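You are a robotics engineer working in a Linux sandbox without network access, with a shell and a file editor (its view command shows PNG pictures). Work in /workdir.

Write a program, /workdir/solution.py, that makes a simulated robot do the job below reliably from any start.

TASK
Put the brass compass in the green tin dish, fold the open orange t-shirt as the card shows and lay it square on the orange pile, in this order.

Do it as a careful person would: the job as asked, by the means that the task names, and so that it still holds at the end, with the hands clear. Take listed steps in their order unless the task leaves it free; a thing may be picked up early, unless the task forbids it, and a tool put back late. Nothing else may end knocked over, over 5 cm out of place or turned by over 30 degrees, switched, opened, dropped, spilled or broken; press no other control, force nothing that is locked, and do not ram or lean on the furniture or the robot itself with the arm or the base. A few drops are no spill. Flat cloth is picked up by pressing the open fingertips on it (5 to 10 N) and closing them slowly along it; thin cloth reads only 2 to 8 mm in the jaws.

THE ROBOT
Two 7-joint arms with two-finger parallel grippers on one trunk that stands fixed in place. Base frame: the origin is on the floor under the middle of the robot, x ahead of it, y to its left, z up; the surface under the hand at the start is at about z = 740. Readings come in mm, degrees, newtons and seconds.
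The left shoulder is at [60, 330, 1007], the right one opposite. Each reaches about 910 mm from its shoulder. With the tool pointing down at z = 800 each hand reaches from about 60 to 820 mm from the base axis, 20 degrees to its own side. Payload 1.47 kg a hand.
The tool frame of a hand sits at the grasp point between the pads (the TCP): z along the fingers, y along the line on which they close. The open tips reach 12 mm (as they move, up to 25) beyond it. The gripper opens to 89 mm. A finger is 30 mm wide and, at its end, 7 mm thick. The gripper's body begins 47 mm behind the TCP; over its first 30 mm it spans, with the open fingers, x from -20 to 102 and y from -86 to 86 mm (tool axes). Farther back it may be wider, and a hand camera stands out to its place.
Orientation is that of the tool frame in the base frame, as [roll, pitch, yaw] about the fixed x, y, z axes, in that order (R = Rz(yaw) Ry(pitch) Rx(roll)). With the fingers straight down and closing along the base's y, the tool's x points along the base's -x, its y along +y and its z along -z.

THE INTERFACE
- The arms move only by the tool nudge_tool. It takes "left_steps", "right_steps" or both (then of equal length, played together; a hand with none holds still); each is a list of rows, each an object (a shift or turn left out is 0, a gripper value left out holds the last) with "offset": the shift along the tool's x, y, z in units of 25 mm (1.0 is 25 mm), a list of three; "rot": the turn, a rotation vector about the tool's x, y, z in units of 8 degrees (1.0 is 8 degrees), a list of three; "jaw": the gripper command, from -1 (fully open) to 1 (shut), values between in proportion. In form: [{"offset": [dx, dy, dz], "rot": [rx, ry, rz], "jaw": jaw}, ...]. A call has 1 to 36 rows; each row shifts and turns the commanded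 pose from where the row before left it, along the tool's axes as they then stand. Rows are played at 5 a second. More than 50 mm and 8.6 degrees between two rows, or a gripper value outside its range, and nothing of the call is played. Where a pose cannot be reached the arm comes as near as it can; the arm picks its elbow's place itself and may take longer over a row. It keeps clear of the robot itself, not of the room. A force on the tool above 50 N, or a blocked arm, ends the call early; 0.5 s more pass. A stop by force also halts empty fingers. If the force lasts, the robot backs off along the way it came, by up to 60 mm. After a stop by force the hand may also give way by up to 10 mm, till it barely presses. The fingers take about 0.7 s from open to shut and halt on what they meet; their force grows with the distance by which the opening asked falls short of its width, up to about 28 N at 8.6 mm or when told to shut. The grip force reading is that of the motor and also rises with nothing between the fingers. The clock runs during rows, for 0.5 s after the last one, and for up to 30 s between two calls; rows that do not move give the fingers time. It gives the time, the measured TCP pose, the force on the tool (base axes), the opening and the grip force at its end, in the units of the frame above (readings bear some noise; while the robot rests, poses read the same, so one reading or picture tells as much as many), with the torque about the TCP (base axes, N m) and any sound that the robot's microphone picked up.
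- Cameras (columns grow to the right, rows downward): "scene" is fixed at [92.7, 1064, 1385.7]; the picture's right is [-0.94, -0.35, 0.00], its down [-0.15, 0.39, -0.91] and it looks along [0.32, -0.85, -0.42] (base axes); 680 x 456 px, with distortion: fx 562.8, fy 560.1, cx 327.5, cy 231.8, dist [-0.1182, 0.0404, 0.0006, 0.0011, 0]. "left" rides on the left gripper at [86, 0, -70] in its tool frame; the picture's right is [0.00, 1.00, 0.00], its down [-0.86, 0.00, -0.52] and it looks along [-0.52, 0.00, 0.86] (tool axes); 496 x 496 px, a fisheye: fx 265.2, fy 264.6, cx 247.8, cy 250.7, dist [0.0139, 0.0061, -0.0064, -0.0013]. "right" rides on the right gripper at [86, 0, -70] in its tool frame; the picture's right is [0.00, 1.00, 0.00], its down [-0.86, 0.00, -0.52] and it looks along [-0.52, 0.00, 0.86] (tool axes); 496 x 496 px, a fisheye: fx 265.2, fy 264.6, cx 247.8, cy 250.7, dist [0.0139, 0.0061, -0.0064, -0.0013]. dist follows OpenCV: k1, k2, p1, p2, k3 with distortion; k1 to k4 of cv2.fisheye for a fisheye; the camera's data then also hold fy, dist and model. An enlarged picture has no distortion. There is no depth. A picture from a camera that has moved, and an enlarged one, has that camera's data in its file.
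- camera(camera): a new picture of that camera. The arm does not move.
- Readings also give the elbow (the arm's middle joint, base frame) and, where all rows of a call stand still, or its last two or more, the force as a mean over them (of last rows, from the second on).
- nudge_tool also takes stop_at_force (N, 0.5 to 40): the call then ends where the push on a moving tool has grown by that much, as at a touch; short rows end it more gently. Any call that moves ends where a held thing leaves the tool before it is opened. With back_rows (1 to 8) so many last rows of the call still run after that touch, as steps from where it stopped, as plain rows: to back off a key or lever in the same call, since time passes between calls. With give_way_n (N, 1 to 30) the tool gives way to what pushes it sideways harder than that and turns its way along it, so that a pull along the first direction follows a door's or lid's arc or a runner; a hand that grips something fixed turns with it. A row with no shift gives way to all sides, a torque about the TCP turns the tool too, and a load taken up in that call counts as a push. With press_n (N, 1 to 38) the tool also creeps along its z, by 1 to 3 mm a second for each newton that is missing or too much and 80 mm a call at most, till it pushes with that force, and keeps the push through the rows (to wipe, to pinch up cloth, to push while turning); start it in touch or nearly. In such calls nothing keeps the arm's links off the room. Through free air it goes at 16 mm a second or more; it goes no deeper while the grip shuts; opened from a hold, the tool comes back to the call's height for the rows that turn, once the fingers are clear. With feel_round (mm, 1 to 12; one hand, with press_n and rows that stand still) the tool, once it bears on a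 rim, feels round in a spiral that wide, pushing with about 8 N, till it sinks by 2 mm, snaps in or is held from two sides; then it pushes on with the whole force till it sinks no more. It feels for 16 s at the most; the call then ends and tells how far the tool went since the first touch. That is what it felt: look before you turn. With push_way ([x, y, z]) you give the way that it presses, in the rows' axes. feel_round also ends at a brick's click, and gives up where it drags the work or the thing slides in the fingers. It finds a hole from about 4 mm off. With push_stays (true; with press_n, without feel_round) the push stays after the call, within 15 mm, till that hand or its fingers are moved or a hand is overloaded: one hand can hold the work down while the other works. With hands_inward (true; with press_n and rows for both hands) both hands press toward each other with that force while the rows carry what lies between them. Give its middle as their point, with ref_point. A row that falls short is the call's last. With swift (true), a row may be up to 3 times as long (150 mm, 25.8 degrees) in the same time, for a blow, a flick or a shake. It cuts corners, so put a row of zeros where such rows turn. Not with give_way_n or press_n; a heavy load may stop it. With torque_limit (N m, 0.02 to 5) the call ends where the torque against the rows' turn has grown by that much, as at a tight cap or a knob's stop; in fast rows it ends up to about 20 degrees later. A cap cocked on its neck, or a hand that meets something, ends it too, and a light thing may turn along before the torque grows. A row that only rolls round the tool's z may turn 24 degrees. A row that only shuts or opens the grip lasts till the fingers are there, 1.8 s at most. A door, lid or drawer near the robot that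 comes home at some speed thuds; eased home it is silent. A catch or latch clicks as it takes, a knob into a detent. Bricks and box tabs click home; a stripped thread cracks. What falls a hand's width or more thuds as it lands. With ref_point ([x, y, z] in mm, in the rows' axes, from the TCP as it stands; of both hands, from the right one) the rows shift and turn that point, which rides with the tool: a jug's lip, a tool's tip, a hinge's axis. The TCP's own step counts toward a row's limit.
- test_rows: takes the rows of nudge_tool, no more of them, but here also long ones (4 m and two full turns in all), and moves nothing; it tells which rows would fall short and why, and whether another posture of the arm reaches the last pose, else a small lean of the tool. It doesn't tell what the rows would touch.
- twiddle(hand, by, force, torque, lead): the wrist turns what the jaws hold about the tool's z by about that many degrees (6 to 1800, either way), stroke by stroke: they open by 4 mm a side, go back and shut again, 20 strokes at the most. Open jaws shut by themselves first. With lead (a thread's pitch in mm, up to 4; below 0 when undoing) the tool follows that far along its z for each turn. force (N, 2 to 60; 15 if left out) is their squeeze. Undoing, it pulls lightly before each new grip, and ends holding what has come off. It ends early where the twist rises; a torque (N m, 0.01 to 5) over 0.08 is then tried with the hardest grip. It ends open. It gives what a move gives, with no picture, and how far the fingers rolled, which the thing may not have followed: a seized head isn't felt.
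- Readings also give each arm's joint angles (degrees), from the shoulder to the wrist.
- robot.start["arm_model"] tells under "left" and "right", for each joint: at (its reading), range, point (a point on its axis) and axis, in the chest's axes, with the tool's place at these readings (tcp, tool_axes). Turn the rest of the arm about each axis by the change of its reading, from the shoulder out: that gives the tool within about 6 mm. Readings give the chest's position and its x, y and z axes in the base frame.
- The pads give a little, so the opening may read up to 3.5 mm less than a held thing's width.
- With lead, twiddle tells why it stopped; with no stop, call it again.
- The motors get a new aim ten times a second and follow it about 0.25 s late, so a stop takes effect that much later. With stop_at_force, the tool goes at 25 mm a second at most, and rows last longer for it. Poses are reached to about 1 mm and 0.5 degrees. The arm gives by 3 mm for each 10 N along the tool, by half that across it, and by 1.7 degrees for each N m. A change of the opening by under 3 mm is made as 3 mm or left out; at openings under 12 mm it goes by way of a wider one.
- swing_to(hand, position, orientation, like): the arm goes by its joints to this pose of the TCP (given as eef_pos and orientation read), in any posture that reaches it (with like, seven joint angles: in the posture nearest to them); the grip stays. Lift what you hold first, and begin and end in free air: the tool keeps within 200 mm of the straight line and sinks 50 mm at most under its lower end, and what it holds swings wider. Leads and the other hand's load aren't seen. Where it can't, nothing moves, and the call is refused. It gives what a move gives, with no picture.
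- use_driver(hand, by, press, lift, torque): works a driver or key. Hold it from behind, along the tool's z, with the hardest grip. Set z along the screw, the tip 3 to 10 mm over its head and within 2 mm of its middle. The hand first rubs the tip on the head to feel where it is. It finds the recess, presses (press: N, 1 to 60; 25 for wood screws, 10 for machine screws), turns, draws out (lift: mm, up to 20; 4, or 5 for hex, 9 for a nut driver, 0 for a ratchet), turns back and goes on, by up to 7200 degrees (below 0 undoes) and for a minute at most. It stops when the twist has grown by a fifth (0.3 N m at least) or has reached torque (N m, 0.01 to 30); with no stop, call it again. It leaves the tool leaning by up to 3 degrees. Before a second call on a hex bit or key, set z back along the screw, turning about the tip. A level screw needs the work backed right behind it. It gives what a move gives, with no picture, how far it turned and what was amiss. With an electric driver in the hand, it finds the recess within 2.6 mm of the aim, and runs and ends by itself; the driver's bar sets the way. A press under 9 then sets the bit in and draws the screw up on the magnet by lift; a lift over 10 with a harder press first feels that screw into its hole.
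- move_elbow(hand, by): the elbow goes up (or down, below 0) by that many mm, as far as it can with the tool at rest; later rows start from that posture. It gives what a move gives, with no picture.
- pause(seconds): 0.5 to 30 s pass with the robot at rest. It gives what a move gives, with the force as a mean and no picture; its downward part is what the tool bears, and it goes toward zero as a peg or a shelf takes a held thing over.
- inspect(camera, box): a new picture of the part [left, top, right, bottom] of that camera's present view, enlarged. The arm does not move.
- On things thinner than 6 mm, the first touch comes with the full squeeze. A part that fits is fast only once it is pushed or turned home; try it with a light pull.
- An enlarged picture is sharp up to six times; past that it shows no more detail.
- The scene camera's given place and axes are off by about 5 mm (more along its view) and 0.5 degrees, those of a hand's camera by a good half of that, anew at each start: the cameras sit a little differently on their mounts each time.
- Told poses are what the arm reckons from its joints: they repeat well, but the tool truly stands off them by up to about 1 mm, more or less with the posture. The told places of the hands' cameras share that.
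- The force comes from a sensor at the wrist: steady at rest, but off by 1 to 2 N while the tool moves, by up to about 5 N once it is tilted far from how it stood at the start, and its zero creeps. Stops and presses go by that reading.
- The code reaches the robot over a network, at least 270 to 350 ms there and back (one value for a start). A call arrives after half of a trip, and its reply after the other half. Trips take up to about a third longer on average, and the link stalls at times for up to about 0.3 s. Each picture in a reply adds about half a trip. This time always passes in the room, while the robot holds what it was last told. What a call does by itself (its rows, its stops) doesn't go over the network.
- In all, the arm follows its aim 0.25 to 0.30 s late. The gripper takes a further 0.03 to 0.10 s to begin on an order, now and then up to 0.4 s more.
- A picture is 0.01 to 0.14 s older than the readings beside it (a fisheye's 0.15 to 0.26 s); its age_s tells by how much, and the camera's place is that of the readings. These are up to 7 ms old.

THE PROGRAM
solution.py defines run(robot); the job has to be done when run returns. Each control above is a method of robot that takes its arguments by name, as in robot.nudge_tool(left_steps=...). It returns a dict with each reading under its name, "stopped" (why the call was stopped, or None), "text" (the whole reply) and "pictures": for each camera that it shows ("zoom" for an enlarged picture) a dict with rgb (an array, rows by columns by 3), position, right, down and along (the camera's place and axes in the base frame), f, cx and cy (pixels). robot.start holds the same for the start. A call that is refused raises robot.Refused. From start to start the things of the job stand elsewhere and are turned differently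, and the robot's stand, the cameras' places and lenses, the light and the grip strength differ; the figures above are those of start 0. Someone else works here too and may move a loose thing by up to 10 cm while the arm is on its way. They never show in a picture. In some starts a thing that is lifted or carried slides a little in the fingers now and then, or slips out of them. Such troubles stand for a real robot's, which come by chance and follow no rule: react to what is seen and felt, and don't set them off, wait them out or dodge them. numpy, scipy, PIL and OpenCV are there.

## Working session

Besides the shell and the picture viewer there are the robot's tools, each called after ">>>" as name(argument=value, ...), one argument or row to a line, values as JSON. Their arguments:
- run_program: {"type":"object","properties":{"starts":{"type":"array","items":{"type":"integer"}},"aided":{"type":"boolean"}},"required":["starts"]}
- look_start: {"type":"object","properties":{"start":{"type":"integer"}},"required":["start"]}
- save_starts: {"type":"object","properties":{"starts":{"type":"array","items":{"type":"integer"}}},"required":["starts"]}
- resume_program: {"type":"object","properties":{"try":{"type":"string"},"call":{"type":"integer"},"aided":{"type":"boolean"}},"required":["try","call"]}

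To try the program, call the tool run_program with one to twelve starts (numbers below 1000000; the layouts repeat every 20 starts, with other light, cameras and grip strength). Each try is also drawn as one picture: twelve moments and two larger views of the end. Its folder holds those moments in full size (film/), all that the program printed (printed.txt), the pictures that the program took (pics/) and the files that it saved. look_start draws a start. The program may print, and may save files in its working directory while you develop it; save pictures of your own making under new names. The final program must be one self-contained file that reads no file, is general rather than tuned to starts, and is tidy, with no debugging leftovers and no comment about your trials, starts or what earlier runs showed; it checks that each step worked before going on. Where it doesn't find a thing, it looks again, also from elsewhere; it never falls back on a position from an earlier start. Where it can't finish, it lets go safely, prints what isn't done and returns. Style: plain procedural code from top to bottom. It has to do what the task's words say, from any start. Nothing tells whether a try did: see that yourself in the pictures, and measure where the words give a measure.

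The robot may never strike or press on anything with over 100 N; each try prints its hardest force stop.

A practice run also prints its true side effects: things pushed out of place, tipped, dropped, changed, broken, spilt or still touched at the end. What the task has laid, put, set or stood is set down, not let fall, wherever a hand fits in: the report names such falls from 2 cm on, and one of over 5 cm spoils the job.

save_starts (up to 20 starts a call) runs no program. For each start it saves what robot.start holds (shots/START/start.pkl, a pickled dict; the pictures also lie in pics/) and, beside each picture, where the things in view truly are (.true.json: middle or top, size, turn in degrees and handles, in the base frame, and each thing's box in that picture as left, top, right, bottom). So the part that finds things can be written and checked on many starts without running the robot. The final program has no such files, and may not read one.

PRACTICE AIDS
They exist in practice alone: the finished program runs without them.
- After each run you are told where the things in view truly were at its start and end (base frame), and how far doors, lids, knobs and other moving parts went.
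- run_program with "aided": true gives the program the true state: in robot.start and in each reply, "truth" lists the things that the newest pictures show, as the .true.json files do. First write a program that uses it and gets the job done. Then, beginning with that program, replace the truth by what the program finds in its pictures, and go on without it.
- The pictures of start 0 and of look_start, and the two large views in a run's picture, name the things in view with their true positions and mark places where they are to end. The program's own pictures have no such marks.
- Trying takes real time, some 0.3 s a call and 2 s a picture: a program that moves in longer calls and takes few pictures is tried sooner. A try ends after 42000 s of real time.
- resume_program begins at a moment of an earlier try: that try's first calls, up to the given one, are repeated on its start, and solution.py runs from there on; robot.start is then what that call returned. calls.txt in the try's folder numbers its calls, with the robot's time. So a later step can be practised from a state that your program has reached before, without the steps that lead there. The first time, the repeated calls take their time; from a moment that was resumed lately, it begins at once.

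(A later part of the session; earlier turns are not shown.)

View /workdir/view/a.jpg

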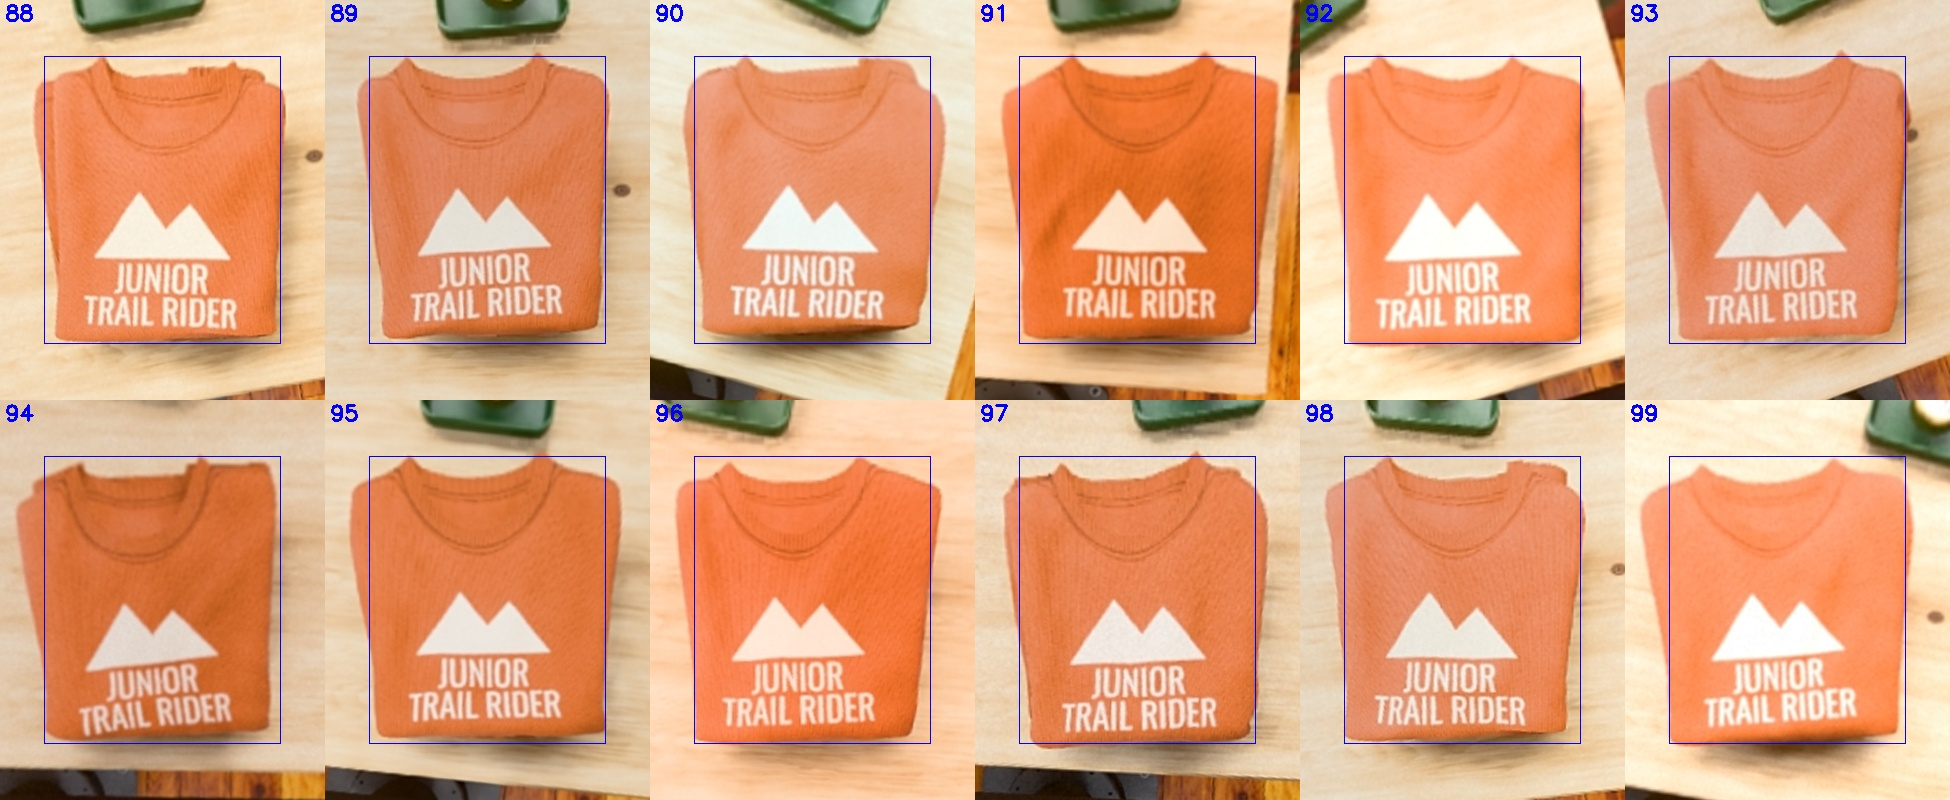

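```bash
cd /workdir && cat src/a_head.py src/c_move.py src/d_job.py && cat exp/v6.py && cat mk.sh
```

```text
"""Put the compass in the dish, fold the t-shirt and lay it on the pile.

The fold is the card's: both sides go to the back, then the hem goes behind the
collar. Each fold line is pinched up with both hands, lifted till the loose part
hangs, and laid down over that part, so the shirt stays face up throughout.

Lengths are in mm and angles in degrees. A place is (x, y, yaw) in the base
frame. A thing's own axes are u (for a shirt: from hem to collar) and v (left).
"""
import cv2
import numpy as np
from scipy.spatial.transform import Rotation

TABLE = 740.0
SHOULDERS = {"left": np.array([60.0, 330.0, 1007.0]), "right": np.array([60.0, -330.0, 1007.0])}
SIDES = {"left": 1, "right": -1}
FINGER = 25.0        # from the TCP to the shut fingertips
WIDE = 89.0          # the gripper's full opening

COMPASS_WIDTH, COMPASS_HEIGHT = 50.0, 19.0
DISH_HEIGHT = 20.0
PILE_HEIGHT = 42.0   # nominal; it is felt before the shirt is laid on it
FOLD_V = 85.0        # the side folds, from the shirt's middle line
FOLD_U = 221.0       # the cross fold, from the hem

# Left halves of outlines, as (u, v).
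OPEN_HALF = [(-1, 0), (-1, 166), (259, 166), (247, 203), (337, 260), (400, 157),
             (433, 68), (445, 54), (434, 30), (431, 0)]
FOLDED_HALF = [(-1, 0), (-1, FOLD_V + 3), (422, FOLD_V + 2), (426, 68), (437, 54), (424, 30), (421, 0)]
PILE_HALF = [(-114, 0), (-112, 56), (-105, 78), (-88, 88), (80, 91), (90, 82), (98, 60),
             (107, 50), (98, 25), (96, 0)]
DISH_HALF = [(-51, 0), (-51, 50), (-40, 60), (40, 60), (51, 50), (51, 0)]
RIM_HALF = [(-9, 0), (-9, 23), (9, 23), (9, 0)]
DIAL_HALF = [(-23 * np.cos(a), 23 * np.sin(a)) for a in np.linspace(0, np.pi, 13)]


class Unfinished(Exception):
    """The job can't go on; the message says why."""


# ---------------------------------------------------------------- geometry

def turn(axis, angle):
    return Rotation.from_euler(axis, angle, degrees=True).as_matrix()


def at(place, u, v, z):
    """The base-frame point that lies at (u, v) of a place, at height z."""
    c, s = np.cos(np.radians(place[2])), np.sin(np.radians(place[2]))
    return np.stack(np.broadcast_arrays(place[0] + c * u - s * v, place[1] + s * u + c * v, z), -1)


def own(place, points):
    """The (u, v) of base-frame points in a place's axes."""
    return (np.asarray(points)[..., :2] - place[:2]) @ turn("z", place[2])[:2, :2]


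def outline(left_half, right_half=None):
    right = np.array(right_half or left_half, float)[-2:0:-1] * [1, -1]
    return np.vstack([np.array(left_half, float), right])


def depth_inside(thing, place, point):
    """How far a point lies inside a thing's outline (below 0: outside)."""
    u, v = own(place, point)
    return cv2.pointPolygonTest(thing["outline"].astype(np.float32), (float(u), float(v)), True)


# ---------------------------------------------------------------- moving

readings = {}        # the robot's latest
ROWS_PER_CALL = 13

# Fingertip place, spin of the tool about the vertical, and the arm's posture there.
STANCES = {
    ("left", "down"): ((420, 200, 1055), 0, (-7, -15, 20, 118, 5, 76, -162)),
    ("right", "down"): ((400, -180, 1020), 0, (25, -15, 0, 125, 0, 70, -152)),
    ("right", "along"): ((350, -140, 950), -180, (45, -5, 0, 130, 0, 55, 40)),
    ("left", "across"): ((480, 300, 920), 270, (10, -4, 0, 126, 18, 54, 98)),
    ("right", "across"): ((450, -80, 920), 90, (36, 17, 0, 101, 16, 56, 111)),
}


def tool(yaw, spin=0, lean=0):
    """Fingers down and closing along v, then spun about the vertical, then leaning toward +u."""
    return turn("z", yaw) @ turn("y", -lean) @ turn("z", spin) @ np.diag([-1.0, 1.0, -1.0])


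def axes(hand):
    return Rotation.from_euler("xyz", readings[hand + "_orientation"], degrees=True).as_matrix()


def tip(hand):
    return np.array(readings[hand + "_eef_pos"]) + FINGER * axes(hand)[:, 2]


def gap(hand):
    return readings[hand + "_finger_gap"]


def jaw(opening):
    return float(np.clip(1 - 2 * opening / WIDE, -1, 1))


def lean_to_reach(targets, yaw):
    """The least lean along u at which each (hand, fingertip point) is in easy reach."""
    def strain(lean):
        worst = 0
        for hand, point in targets:
            wrist = point - 272 * tool(yaw, 0, lean)[:, 2] - SHOULDERS[hand]
            out = np.hypot(wrist[0], wrist[1])
            worst = max(worst, 200 - out, out - 62 - np.sqrt(649 ** 2 - wrist[2] ** 2))
        return worst
    return min(sorted(range(-14, 31), key=abs), key=strain)


def play(robot, rows, **options):
    """Play each hand's rows and keep the readings. Tells whether the robot took the call."""
    try:
        readings.update(robot.nudge_tool(**{hand + "_steps": rows[hand] for hand in rows}, **options))
        return True
    except robot.Refused:
        readings.update(robot.pause(seconds=0.5))
        return False


def in_steps(paths, step):
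    """The hands' paths, from where they are, cut into equally many short steps."""
    poses = {hand: [(tip(hand), axes(hand), None)] for hand in paths}
    for leg in zip(*paths.values()):
        legs, count = {}, 1
        for hand, (point, rotation, opening) in zip(paths, leg):
            start, start_rotation, _ = poses[hand][-1]
            swing = Rotation.from_matrix(start_rotation.T @ rotation).as_rotvec()
            legs[hand] = (start, point - start, start_rotation, swing, opening)
            count = max(count, np.linalg.norm(point - start) / step, np.degrees(np.linalg.norm(swing)) / 7)
        count = int(np.ceil(count))
        for hand, (start, shift, start_rotation, swing, opening) in legs.items():
            for share in np.arange(1, count + 1) / count:
                rotation = start_rotation @ Rotation.from_rotvec(share * swing).as_matrix()
                poses[hand].append((start + share * shift, rotation, opening))
    return {hand: poses[hand][1:] for hand in paths}


def rows_through(hand, poses):
    rows, before, old = [], tip(hand), axes(hand)
    for after, new, opening in poses:
        shift = (after - FINGER * new[:, 2]) - (before - FINGER * old[:, 2])
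        rows.append({"offset": (old.T @ shift / 25).tolist(), "jaw": jaw(opening),
                     "rot": (Rotation.from_matrix(old.T @ new).as_rotvec(degrees=True) / 8).tolist()})
        before, old = after, new
    return rows


def move(robot, paths, step=40, **options):
    """Take the hands together through their lists of (fingertip point, axes, opening),
    at `step` mm a row. Tells whether they got to the end."""
    poses, lead = in_steps(paths, step), next(iter(paths))
    done = refusals = 0
    while done < len(poses[lead]) and refusals < 3:
        part = {hand: poses[hand][done:done + ROWS_PER_CALL] for hand in paths}
        if play(robot, {hand: rows_through(hand, part[hand]) for hand in paths}, **options):
            if readings["stopped"]:
                return False
            done += ROWS_PER_CALL
        else:
            refusals += 1
            done += int(np.argmin([np.linalg.norm(point - tip(lead)) for point, _, _ in part[lead]]))
    return all(np.linalg.norm(tip(hand) - paths[hand][-1][0]) < 10 for hand in paths)


def grip(robot, hands, openings, **options):
    """Work the fingers alone, one opening a row. Tells whether the robot took the call."""
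    return play(robot, {hand: [{"jaw": jaw(opening)} for opening in openings] for hand in hands}, **options)


def rise(robot, hands, height, opening):
    paths = {hand: [(np.r_[tip(hand)[:2], max(tip(hand)[2], height)], axes(hand), opening)] for hand in hands}
    move(robot, paths)


def touch_down(robot, hands, lowest, opening):
    """Lower the hands gently till they meet something. Tells whether they did."""
    paths = {hand: [(np.r_[tip(hand)[:2], lowest], axes(hand), opening)] for hand in hands}
    move(robot, paths, step=4, stop_at_force=3)
    return bool(readings["stopped"])


def take_stance(robot, hand, name):
    point, spin, posture = STANCES[hand, name]
    rotation = tool(0, spin)
    readings.update(robot.swing_to(
        hand=hand, position=(np.array(point) - FINGER * rotation[:, 2]).tolist(), like=list(posture),
        orientation=Rotation.from_matrix(rotation).as_euler("xyz", degrees=True).tolist()))
    if np.linalg.norm(tip(hand) - point) > 30:
        raise Unfinished(f"the {hand} arm was held up on its way")


def photo(robot, hand):
    return robot.camera(camera=hand)["pictures"][hand]


def views(robot, hand, over, height):
    """Pictures from an empty hand above a point, then from other places around it."""
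    for shift in ((0, 0), (90, 0), (0, 90), (0, -90), (-60, 0)):
        point = np.array([np.clip(over[0] + shift[0], 300, 620), over[1] + shift[1], height])
        if np.linalg.norm(point - tip(hand)) > 5 or gap(hand) < WIDE - 5:
            move(robot, {hand: [(point, axes(hand), WIDE)]})
        yield photo(robot, hand)


def find(robot, hand, thing, over, near, within):
    for picture in views(robot, hand, over, TABLE + 280):
        place = locate(picture, thing, near, within)
        if place is not None:
            return place
    raise Unfinished(f"the {thing['name']} was not found")


# ---------------------------------------------------------------- the compass

RIGHT_OF_TABLE = np.array([400.0, -180.0])


def look_at_right_side(robot, pile=None):
    """The places of the pile, the dish and the compass, and which look the compass has."""
    dish = None
    for look, within in ((COMPASS, 290), (TIPPED_COMPASS, 140)):
        for picture in views(robot, "right", RIGHT_OF_TABLE, TABLE + 280):
            pile = locate(picture, PILE, (450, -180), 260) if pile is None else pile
            dish = locate(picture, DISH, (550, -180), 330) if dish is None else dish
            if pile is None or dish is None:
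                continue
            for near, reach in ((dish, 35), (0.4 * pile + 0.6 * dish, within)):
                compass = locate_compass(picture, look, pile, near, reach)
                if compass is not None:
                    return pile, dish, compass, look
    raise Unfinished(f"the {'pile' if pile is None else 'dish' if dish is None else 'compass'} was not found")


def lies_in_dish(compass, dish):
    return depth_inside(DISH, dish, compass) > COMPASS_WIDTH / 2 - 2


def easy_yaw(yaw):
    """Of the two yaws that close the fingers along the same line, the one that suits the right wrist."""
    return (yaw + 135) % 180 - 135


def free_yaw(compass, pile, dish):
    """The yaw nearest to straight at which both fingers come down clear of the pile's and the dish's edges."""
    def clearance(yaw):
        fingers = at((compass[0], compass[1], yaw), 0, np.array([-40, 40]), 0)
        room = [abs(depth_inside(DISH, dish, finger)) for finger in fingers]
        if compass[3] < TABLE + 10:
            room += [-depth_inside(PILE, pile, finger) for finger in fingers]
        return min(room + [22])
    return max((0, -30, 30, -60, -90), key=clearance)


def pick_compass(robot, compass, look, pile, dish):
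    """Tells whether the right hand holds the compass afterwards."""
    hover = TABLE + PILE_HEIGHT + 75
    for _ in range(4):
        rotation = tool(free_yaw(compass, pile, dish) if look is COMPASS else easy_yaw(compass[2]))
        move(robot, {"right": [(at(compass, 0, 0, hover), rotation, WIDE)]})
        aim, compass = compass, locate_compass(photo(robot, "right"), look, pile, compass, 130)
        if compass is None:
            return False
        if np.linalg.norm(compass[:2] - aim[:2]) < 12:
            break
    top = compass[3] + look["height"]
    move(robot, {"right": [(at(compass, 0, 0, z), rotation, 74) for z in (top + 20, top)]})
    blocked = touch_down(robot, ["right"], compass[3] + 2, 74)
    if not blocked or tip("right")[2] < top - 14:
        grip(robot, ["right"], [0])
        if abs(gap("right") - COMPASS_WIDTH) < 6:
            return True
        grip(robot, ["right"], [74])
    rise(robot, ["right"], hover, 74)
    return False


def place_compass(robot, dish):
    """Carry the compass low to the dish, which the left hand's camera watches, and set it down."""
    height = TABLE + PILE_HEIGHT + 18
    rise(robot, ["right"], height, 0)
    for _ in range(4):
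        move(robot, {"right": [(at(dish, 0, 0, height), tool(easy_yaw(dish[2])), 0)]})
        seen = locate(photo(robot, "left"), DISH, dish, 130)
        if gap("right") < 30 or seen is None or np.linalg.norm(seen[:2] - dish[:2]) < 14:
            break
        dish = seen
    if gap("right") > 30:
        move(robot, {"right": [(np.r_[tip("right")[:2], TABLE + DISH_HEIGHT + 14], axes("right"), 0)]})
        touch_down(robot, ["right"], TABLE, 0)
    grip(robot, ["right"], [62, 62])
    rise(robot, ["right"], TABLE + 140, 62)


def put_compass_in_dish(robot):
    take_stance(robot, "right", "down")
    take_stance(robot, "left", "down")
    for _ in range(6):
        move(robot, {"right": [(np.r_[RIGHT_OF_TABLE, TABLE + 280], tool(0), WIDE)],
                     "left": [(np.array([450, 110, TABLE + 300]), tool(0), WIDE)]})
        pile, dish, compass, look = look_at_right_side(robot)
        if lies_in_dish(compass, dish):
            return pile, dish
        if pick_compass(robot, compass, look, pile, dish):
            place_compass(robot, dish)
    raise Unfinished("the compass would not stay in the dish")


def feel_pile_top(robot, pile):
    expected = TABLE + PILE_HEIGHT
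    move(robot, {"right": [(at(pile, 0, 0, expected + 70), tool(0), 0), (at(pile, 0, 0, expected + 25), tool(0), 0)]})
    felt = touch_down(robot, ["right"], expected - 25, 0)
    top = tip("right")[2]
    rise(robot, ["right"], TABLE + 190, WIDE)
    if not felt:
        raise Unfinished("the pile is not where it was seen")
    return top


# ---------------------------------------------------------------- the shirt

LEFT_OF_TABLE = np.array([420.0, 210.0])

# Where each hand pinches: (u, spin of the tool) on a side fold, (u, v, spin) on the cross fold.
SIDE_GRIPS = {"left": (402, 0), "right": (20, -180)}
CROSS_GRIPS = {"left": (FOLD_U - 2, FOLD_V - 14, 270), "right": (FOLD_U + 2, 14 - FOLD_V, 90)}
SIDE_BITE, CROSS_BITE = 34, 50    # the openings from which the fingers gather the cloth
GATHERED = 3                      # the opening to which they close on it, less than its thickness
PRESS = 6.5                       # N


def both_hold():
    return all(2.3 < gap(hand) < 15 for hand in SIDES)


def look_at_shirt(robot):
    """How far the shirt is folded, and its place (the middle of the hem)."""
    for picture in views(robot, "left", LEFT_OF_TABLE, TABLE + 315):
        for stage in (OPEN_SHIRT, HALF_SHIRT, STRIP):
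            place = locate(picture, stage, (280, 200), 200)
            if place is not None:
                if print_middle(picture, place, (220, 350), TABLE + stage["height"]) is None:
                    raise Unfinished("the t-shirt does not lie face up")
                return stage, place, picture
    raise Unfinished("the t-shirt was not found lying flat")


def pinch_line(robot, stage, place, overview, grips, bite):
    """Pinch up the cloth with both hands, each at its (u, v, spin, lean).
    Gives the shirt's place as seen from close by, or None if they don't both hold it."""
    z = TABLE + stage["height"]

    def poses(height):
        return {hand: [(at(place, u, v, z + height + 15 * abs(np.sin(np.radians(lean)))),
                        tool(place[2], spin, lean), bite)] for hand, (u, v, spin, lean) in grips.items()}

    if not move(robot, poses(90)):
        return None
    close_views = [photo(robot, hand) for hand in grips]
    if fit(close_views, stage, place, z)[2] < 0.6:
        return None
    place = fit(close_views + [overview], stage, place, z)[0]
    move(robot, poses(2))
    if grip(robot, grips, [bite] * 4 + [GATHERED] * 2, press_n=PRESS) and both_hold():
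        move(robot, {hand: [(tip(hand) + [0, 0, 28], axes(hand), 0)] for hand in grips}, step=14)
        if both_hold():
            return place
        move(robot, poses(2), step=14)
    grip(robot, grips, [bite, bite])
    move(robot, poses(90))
    return None


def fold_side(robot, stage, place, overview, obstacles):
    """Fold the right side of the open shirt, or the left side of the half-folded one, to the back."""
    if stage is OPEN_SHIRT:
        # The lay-down drags the shirt flat and toward the middle of the table, as far as there is room.
        line, outward, height, run = -FOLD_V, -1, 172, 190
        end = max(np.clip(55 - place[1], -200, -110), own(place, obstacles)[:, 1].max() + 65)
        slide = (end - line) * np.tan(np.radians(place[2])) - 5
    else:
        # The first fold must stay on the table: no higher than the shirt is wide, and no drag.
        line, outward, height, run = FOLD_V, 1, 2 * FOLD_V - 14, 2 * FOLD_V - 10
        end, slide = line + 2, 0
    top = end - outward * run
    far_u = SIDE_GRIPS["left"][0]
    lean = lean_to_reach([("left", at(place, far_u, line, TABLE + 90)),
                          ("left", at(place, far_u + slide, top, TABLE + height)),
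                          ("left", at(place, far_u + slide, end + outward * 35, TABLE + 90))], place[2])
    grips = {hand: (u, line, spin, lean if hand == "left" else 0) for hand, (u, spin) in SIDE_GRIPS.items()}
    place = pinch_line(robot, stage, place, overview, grips, SIDE_BITE)
    if place is None:
        return
    held = {hand: (own(place, tip(hand))[0] + 2 * SIDES[hand] + slide, axes(hand)) for hand in grips}

    def through(*points):
        return {hand: [(at(place, u, v, TABLE + 2 + z), rotation, opening)
                       for v, z, opening in points] for hand, (u, rotation) in held.items()}

    move(robot, through((line + 0.8 * (top - line), 0.9 * height, 0), (top, height, 0), (top, height, 0)), step=22)
    if not both_hold():
        end = line
    move(robot, through((end - outward * 15, 25, 0), (end, 12, 0)), step=18)
    clear = end + outward * 35
    move(robot, through(*[(end, 12, 16)] * 3, (clear, 14, 16)), step=10)
    move(robot, through((clear, 90, SIDE_BITE)))
    move(robot, {"left": [(np.r_[LEFT_OF_TABLE, TABLE + 315], tool(0), WIDE)],
                 "right": [(np.array(STANCES["right", "along"][0]), tool(0, -180), WIDE)]})


def fold_sides(robot, pile, dish):
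    obstacles = np.vstack([at(pile, *PILE["outline"].T, 0), at(dish, *DISH["outline"].T, 0)])
    take_stance(robot, "right", "along")
    for _ in range(7):
        stage, place, overview = look_at_shirt(robot)
        if stage is STRIP:
            return place, overview
        fold_side(robot, stage, place, overview, obstacles)
    raise Unfinished("the sides could not be folded in")


def fold_onto_pile(robot, strip, overview, pile, pile_top):
    """Lift the strip by its middle, so that the hem hangs behind the collar, and lay it on the pile.
    Gives the pile's place, or None if the hands got no hold of the strip."""
    take_stance(robot, "left", "across")
    grips = {hand: (u, v, spin, 0) for hand, (u, v, spin) in CROSS_GRIPS.items()}
    strip = pinch_line(robot, STRIP, strip, overview, grips, CROSS_BITE)
    if strip is None:
        return None
    taut = {hand: own(strip, tip(hand))[1] + 2 * SIDES[hand] for hand in grips}

    def carry(place, points, step, opening=0):
        """Take the fold through these (u, height over the pile) of a place."""
        paths = {hand: [] for hand in grips}
        for u, z in points:
            tips = [(hand, at(place, u, v, pile_top + z)) for hand, v in taut.items()]
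            lean = lean_to_reach(tips, place[2])
            for hand, point in tips:
                paths[hand].append((point, tool(place[2], CROSS_GRIPS[hand][2], lean), opening))
        if not move(robot, paths, step=step):
            raise Unfinished("the hands were held up with the t-shirt")
        if opening == 0 and not both_hold():
            raise Unfinished("the t-shirt slipped from the fingers")

    # The hanging ends meet the pile at its collar end, and the fold is drawn on to the other end.
    hang = FOLD_U - CROSS_BITE / 2 + 7
    start, end, low = 169, -86, 18
    carry(strip, [(FOLD_U, hang + 15)], 20)
    for _ in range(3):
        carry(pile, [(start, hang + 15), (start, hang)], 22)
        seen = locate(photo(robot, "right"), PILE, pile, 125)
        if seen is None or np.linalg.norm(seen[:2] - pile[:2]) < 15:
            break
        pile = seen
    carry(pile, [(start - 90, hang - 45), (end + 20, low + 16), (end, low)], 18)
    carry(pile, [(end, low)] * 3 + [(end - 35, low + 4)], 10, opening=24)
    carry(pile, [(end - 35, low + 55), (0, 180)], 40, opening=24)
    return pile


def fold_and_stack(robot, pile, dish, pile_top):
    for _ in range(3):
        strip, overview = fold_sides(robot, pile, dish)
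        take_stance(robot, "right", "across")
        pile = find(robot, "right", PILE, at(pile, -60, 86, 0), pile, 125)
        laid_on = fold_onto_pile(robot, strip, overview, pile, pile_top)
        rise(robot, SIDES, TABLE + 190, WIDE)
        take_stance(robot, "left", "down")
        if laid_on is not None:
            take_stance(robot, "right", "down")
            return laid_on
    raise Unfinished("the t-shirt could not be picked up by its middle")


def check_stack(robot, pile, pile_top):
    """Measure the laid shirt against the pile: its edges, what sticks out, and its print."""
    z = pile_top + 14
    for picture in views(robot, "right", pile, TABLE + 300):
        sides = overhangs(picture, pile, z)
        if min(len(side) for side in sides) < 8:
            continue
        off = max(abs(np.median(side)) for side in sides)
        out = max(np.percentile(side, 90) - np.median(side) for side in sides)
        middle = print_middle(picture, pile, (-110, 20), z)
        if off > 25:
            raise Unfinished(f"an edge of the folded t-shirt is {off:.0f} mm off the pile's")
        if out > 15:
            raise Unfinished(f"part of the folded t-shirt sticks out by {out:.0f} mm")
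        if middle is None or abs(middle[1]) > 25:
            raise Unfinished("the folded t-shirt's front does not lie square on top")
        return
    raise Unfinished("the folded t-shirt's edges were not seen on the pile")


# ---------------------------------------------------------------- the job

def let_go(robot):
    """Set down whatever the hands hold, and lift them clear."""
    holding = [hand for hand in SIDES if 1 < gap(hand) < 55 and readings[hand + "_gripper_force"] > 2]
    if holding:
        touch_down(robot, holding, TABLE + 5, 0)
        grip(robot, holding, [max(map(gap, holding)) + 15] * 2)
    for hand in SIDES:
        rise(robot, [hand], TABLE + 190, max(gap(hand), 20))


def run(robot):
    readings.update(robot.start)
    compass_job, shirt_job = "put the compass in the dish", "fold the t-shirt and lay it square on the pile"
    left_to_do = [compass_job, shirt_job]
    try:
        pile, dish = put_compass_in_dish(robot)
        left_to_do = [shirt_job]
        pile_top = feel_pile_top(robot, pile)
        pile = fold_and_stack(robot, pile, dish, pile_top)
        check_stack(robot, pile, pile_top)
        left_to_do = [compass_job]
        _, dish, compass, _ = look_at_right_side(robot, pile)
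        if not lies_in_dish(compass, dish):
            raise Unfinished("it no longer lies there")
        print("Done: the compass is in the dish and the folded t-shirt lies on the pile.")
    except (Unfinished, robot.Refused) as trouble:
        print(f"Not done: {'; '.join(left_to_do)} ({trouble}).")
        let_go(robot)
def tlog(robot,tag,F):
    t=robot.truth.get("orange t-shirt")
    if t: P=np.array(t["own_corners"]+[t["neck"]]+[tip("left"),tip("right")]); log("  ",tag,np.round(np.c_[own(F,P),P[:,2]]).astype(int).tolist())
_loc2=locate
def setV(V):
    global FOLD_V
    FOLD_V=V; H=[(-1, 0), (-1, V + 3), (422, V + 2), (426, 68), (437, 54), (424, 30), (421, 0)]
    HALF_SHIRT["outline"]=outline(OPEN_HALF,H); STRIP["outline"]=outline(H)
def hang_hook(robot):
    global locate
    def l(picture,thing,near,within,*a):
        import sys
        if sys._getframe(1).f_code.co_name=="fold_onto_pile": tlog(robot,"HANG",near)
        return _loc2(picture,thing,near,within,*a)
    locate=l
def variant(robot,k):
    m=k%4; V=(84,84,87,87)[m]; e=(14,8,14,8)[m]; log("VARIANT V",V,"in",e); setV(V); hang_hook(robot)
    CROSS_GRIPS.update(left=(FOLD_U-2,V-e,270),right=(FOLD_U+2,e-V,90))
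#!/bin/bash
cd /workdir; cat src/a_head.py src/b_see.py src/c_move.py src/d_job.py "$@" > solution.py
```

```bash
cd /workdir && cat src/b_see.py && cat src/dev.py
```

```text
# ---------------------------------------------------------------- seeing

def orangeness(rgb):
    red, green = rgb[..., 0] + 1, rgb[..., 1]
    return np.where(red > 70, np.clip((0.76 - green / red) / 0.12, -2, 2), np.nan)


def greenness(rgb):
    red, green, blue = rgb[..., 0], rgb[..., 1], rgb[..., 2]
    return np.clip(((green - np.maximum(red, blue)) / (green + 20) - 0.04) / 0.06, -2, 2)


def whiteness(rgb):
    return (rgb.min(-1) - 160) / 70


def brassness(rgb):
    red, green, blue = rgb[..., 0] + 10, rgb[..., 1], rgb[..., 2]
    return np.clip(np.minimum.reduce([(green - blue) / red - 0.33, 4 * (green / red - 0.59),
                                      (red - 110) / 300]) / 0.08, -2, 2)


def describe(name, shape, tone, height, band, yaws, least=0.75):
    """What a thing looks like from above: its outline, at that height over what it lies on,
    has that tone inside and lacks it for `band` mm outside, along that share of it at least."""
    return {"name": name, "outline": shape, "tone": tone, "height": height, "band": band,
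            "yaws": yaws, "least": least}


UPRIGHT = range(-44, 45, 4)
OPEN_SHIRT = describe("open t-shirt", outline(OPEN_HALF), orangeness, 3, 16, UPRIGHT)
HALF_SHIRT = describe("half-folded t-shirt", outline(OPEN_HALF, FOLDED_HALF), orangeness, 5, 16, UPRIGHT)
STRIP = describe("t-shirt with its sides in", outline(FOLDED_HALF), orangeness, 8, 16, UPRIGHT)
PILE = describe("pile", outline(PILE_HALF), orangeness, PILE_HEIGHT - 8, 14, UPRIGHT)
DISH = describe("dish", outline(DISH_HALF), greenness, 14, 9, range(-90, 90, 10), 0.68)
COMPASS = describe("compass", outline(DIAL_HALF), whiteness, COMPASS_HEIGHT, 4, [0], 0.66)
TIPPED_COMPASS = describe("compass", outline(RIM_HALF), brassness, 36, 6, range(-90, 90, 15))


def sample(picture, values, points):
    """A per-pixel map of a hand camera's picture, read at base-frame points (nan: unseen)."""
    rays = points - picture["position"]
    x, y, z = (rays @ np.array(picture[axis]) for axis in ("right", "down", "along"))
    radius = np.hypot(x, y) + 1e-9
    angle = np.arctan2(radius, z)
    scale = angle * (1 + sum(k * angle ** (2 * i + 2) for i, k in enumerate(picture["dist"]))) / radius
    column = picture["cx"] + picture["f"] * x * scale
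    row = picture["cy"] + picture["fy"] * y * scale
    read = cv2.remap(values.astype(np.float32), column.astype(np.float32), row.astype(np.float32),
                     cv2.INTER_LINEAR, borderValue=np.nan)
    own_gripper = row > 0.8 * values.shape[0]
    return np.where((angle > 1.05) | own_gripper, np.nan, read)


def tone_map(picture, thing):
    return thing["tone"](picture["rgb"].astype(np.float32))


def candidates(picture, thing, z, near, within):
    """The places that match a thing's outline best, in a view straightened onto the plane z."""
    step = thing["band"] / 3
    size = int((np.linalg.norm(thing["outline"], axis=1).max() + thing["band"]) / step) + 1
    count = int(within / step)
    axis = np.arange(-count - size, count + size + 1) * step
    ground = at((near[0], near[1], 0), axis[:, None], axis[None, :], z)
    view = np.clip(np.nan_to_num(sample(picture, tone_map(picture, thing), ground)), -1, 1)
    scores = []
    for yaw in thing["yaws"]:
        corners = at((0, 0, yaw), *thing["outline"].T, 0)[:, 1::-1] / step + size
        shape = np.zeros((2 * size + 1, 2 * size + 1), np.uint8)
        cv2.fillPoly(shape, [np.round(corners * 16).astype(np.int32)], 1, shift=4)
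        brush = cv2.getStructuringElement(cv2.MORPH_ELLIPSE, (7, 7))
        inner, outer = shape - cv2.erode(shape, brush), cv2.dilate(shape, brush) - shape
        pattern = (inner / inner.sum() - outer / outer.sum()).astype(np.float32)
        scores.append(cv2.matchTemplate(view, pattern, cv2.TM_CCORR))
    best, best_yaw = np.max(scores, 0), np.argmax(scores, 0)
    places = []
    for _ in range(5):
        i, j = np.unravel_index(best.argmax(), best.shape)
        places.append(np.array([near[0] + (i - count) * step, near[1] + (j - count) * step,
                                thing["yaws"][best_yaw[i, j]]]))
        best[max(i - 12, 0):i + 13, max(j - 12, 0):j + 13] = -np.inf
    return places


def rim_points(shape, spacing):
    """Points along an outline, with its outward normals there."""
    points, normals = [], []
    for start, end in zip(shape, np.roll(shape, -1, 0)):
        length = np.linalg.norm(end - start)
        count = max(int(length / spacing), 1)
        for share in (np.arange(count) + 0.5) / count:
            points.append(start + share * (end - start))
            normals.append(np.array([start[1] - end[1], end[0] - start[0]]) / length)
    return np.array(points), np.array(normals)


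def edge_offsets(pictures, thing, place, z, reach):
    """For the outline's points in view: (u, v), normal, and how far outside of them
    the thing's edge lies (nan where there is none within reach)."""
    points, normals = rim_points(thing["outline"], thing["band"] / 2)
    width = int(np.clip(thing["band"] / 3, 2, 4))
    steps = np.arange(-reach - width, reach + width) + 0.5
    lines = points[:, None] + normals[:, None] * steps[:, None]
    kernel = np.r_[np.ones(width), -np.ones(width)] / width
    found = []
    for picture in pictures:
        profiles = sample(picture, tone_map(picture, thing), at(place, lines[..., 0], lines[..., 1], z))
        drops = np.lib.stride_tricks.sliding_window_view(profiles, 2 * width, axis=1) @ kernel
        seen = ~np.isnan(drops).any(1)
        offsets = np.where(drops[seen].max(1) > 0.45, drops[seen].argmax(1) - reach, np.nan)
        found.append(np.column_stack([points[seen], normals[seen], offsets]))
    found = np.vstack(found)
    return found[:, :2], found[:, 2:4], found[:, 4]


def fit(pictures, thing, place, z):
    """Settle an outline on the edges near it. Gives the place, and the shares of the
    outline that are in view and, of those, that lie on an edge."""
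    place = np.array(place, float)
    band = thing["band"]
    size = np.linalg.norm(thing["outline"], axis=1).max()
    for reach in (band + 2, band + 2, band // 2 + 2, band // 2 + 2):
        points, normals, offsets = edge_offsets(pictures, thing, place, z, reach)
        hit = ~np.isnan(offsets)
        (u, v), (nu, nv) = points[hit].T, normals[hit].T
        effect = np.column_stack([nu, nv, (u * nv - v * nu) / size])
        change = np.zeros(3)
        for _ in range(5):
            weight = 1 / (1 + ((offsets[hit] - effect @ change) / (reach / 3)) ** 2)
            change = np.linalg.solve(effect.T * weight @ effect + 0.1 * np.eye(3), effect.T * weight @ offsets[hit])
        place = np.r_[at(place, change[0], change[1], 0)[:2], place[2] + np.degrees(change[2] / size)]
    in_view = len(offsets) / len(rim_points(thing["outline"], band / 2)[0])
    on_edge = np.sum(np.abs(offsets) <= band / 2 + 1) / max(len(offsets), 1)
    return place, in_view, on_edge


def locate(picture, thing, near, within, support=TABLE):
    """A thing's place in a picture, or None."""
    z = support + thing["height"]
    fits = [fit([picture], thing, place, z) for place in candidates(picture, thing, z, near, within)]
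    place, in_view, on_edge = max(fits, key=lambda result: result[1] * result[2])
    return place if in_view > 0.7 and on_edge > thing["least"] else None


def locate_compass(picture, look, pile, near, within):
    """The compass's place and the height of what it lies on, as (x, y, yaw, z), or None."""
    for support in (TABLE + PILE_HEIGHT, TABLE + 2):
        place = locate(picture, look, near, within, support)
        if place is not None and (depth_inside(PILE, pile, place) > 0) == (support > TABLE + 10):
            return np.r_[place, support]
    return None


def overhangs(picture, pile, z):
    """For each of the pile's four sides, how far the cloth reaches beyond it at points along it."""
    points, normals = rim_points(PILE["outline"], 7)
    lines = points[:, None] + normals[:, None] * np.arange(-40, 40)[:, None]
    tones = sample(picture, tone_map(picture, PILE), at(pile, lines[..., 0], lines[..., 1], z))
    cloth = tones > np.nanmedian(tones[:, :25]) - 0.8
    beyond = np.cumprod(cloth[:, 40:], axis=1).sum(1)
    short = np.cumprod(~cloth[:, 39::-1], axis=1).sum(1)
    seen = ~np.isnan(tones[:, :40]).any(1)
    return [(beyond - short)[seen & (normals @ way > 0.9)] for way in ((1, 0), (-1, 0), (0, 1), (0, -1))]


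def print_middle(picture, place, us, z):
    """The (u, v) of the white chest print between two values of u, or None if there is none."""
    u, v = np.meshgrid(np.arange(*us, 2.0), np.arange(-70, 71, 2.0))
    white = sample(picture, tone_map(picture, PILE), at(place, u, v, z)) < -0.3
    return np.array([u[white].mean(), v[white].mean()]) if white.sum() > 200 else None



# ---- DEV ONLY
import time
def log(*a):
    with open("log.txt","a") as f: print(*a,file=f)
class Spy:
    def __init__(s,r): s.r=r; s.start=r.start; s.Refused=r.Refused; s.t0=time.time(); s.n=0; s.truth={}
    def __getattr__(s,name):
        def f(**k):
            import sys
            s.n+=1
            try: r=getattr(s.r,name)(**k)
            except s.Refused as e: log(s.n,"REFUSED",name,e,"real=%.0f"%(time.time()-s.t0)); raise
            who=[x.name for x in __import__("traceback").extract_stack()[-5:-1] if x.name!="play"][-3:]
            for t in r.get("truth",[]): s.truth[t["name"]]=t
            if "left_eef_pos" in r and name not in("camera","inspect"):
                log(s.n,"/".join(who),"t=%.1f"%r["clock"],"real=%.0f"%(time.time()-s.t0),*["| %s %s %s F%s gap %.1f g %.0f"%(h[0],np.round(r[h+"_eef_pos"]).astype(int),np.round(r[h+"_orientation"]).astype(int),np.round(r[h+"_wrist_force"]).astype(int),r[h+"_finger_gap"],r[h+"_gripper_force"]) for h in SIDES],
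                    *[l[:110] for l in r["text"].split("\n") if not l.startswith(("clock","left_","right_","chest","left joints","right joints"))])
            else: log(s.n,"/".join(who),name,k)
            return r
        return f
_locate=locate
def locate(picture,thing,*a):
    p=_locate(picture,thing,*a); log("   locate",thing["name"],None if p is None else np.round(p,1)); return p
_fit=fit
def fit(pictures,thing,place,z):
    r=_fit(pictures,thing,place,z)
    if len(pictures)>1: log("   fit",len(pictures),np.round(r[0]-place,1),np.round(r[1:],2))
    return r
def snap(robot,c,half=170):
    p=robot.start["pictures"]["scene"]
    P=np.array([[c[0]+x,c[1]+y,z] for x in (-half,half) for y in (-130,130) for z in (740,880)])-p["position"]
    x,y,z=(P@np.array(p[k]) for k in("right","down","along")); u=p["cx"]+p["f"]*x/z; v=p["cy"]+p["f"]*y/z
    return robot.inspect(camera="scene",box=[int(max(0,u.min())),int(max(0,v.min())),int(min(679,u.max())),int(min(455,v.max()))])
_check=check_stack
def check_stack(robot,pile,top):
    snap(robot,pile); t=robot.truth.get("orange t-shirt")
    if t: log("   final top",t["top_z"],"pile_top %.1f"%top,"pile",np.round(pile,1),"centre",np.round(own(pile,t["centre"])),"corners",np.round(own(pile,t["own_corners"])).tolist(),"neck",np.round(own(pile,t["neck"])))
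    log("   PILE",*np.round(pile,1),round(top,1))
    _check(robot,pile,top)
_run=run
def layout(robot):
    T=[t for t in robot.start.get("truth",[]) if t["name"]=="green tin dish"]
    D=[(671,-208),(596,-239),(649,-274),(684,-304),(597,-225),(669,-198),(597,-192),(628,-244),(650,-165),(598,-186),(595,-183),(631,-222),(604,-73),(644,-216),(600,-254),(571,-125),(609,-144),(570,-193),(647,-200),(594,-264)]
    return int(np.argmin(np.linalg.norm(np.array(D)-T[0]["centre"][:2],axis=1))) if T else -1
def variant(robot,k): pass
def run(robot):
    robot=Spy(robot); variant(robot,layout(robot)); _run(robot)
```

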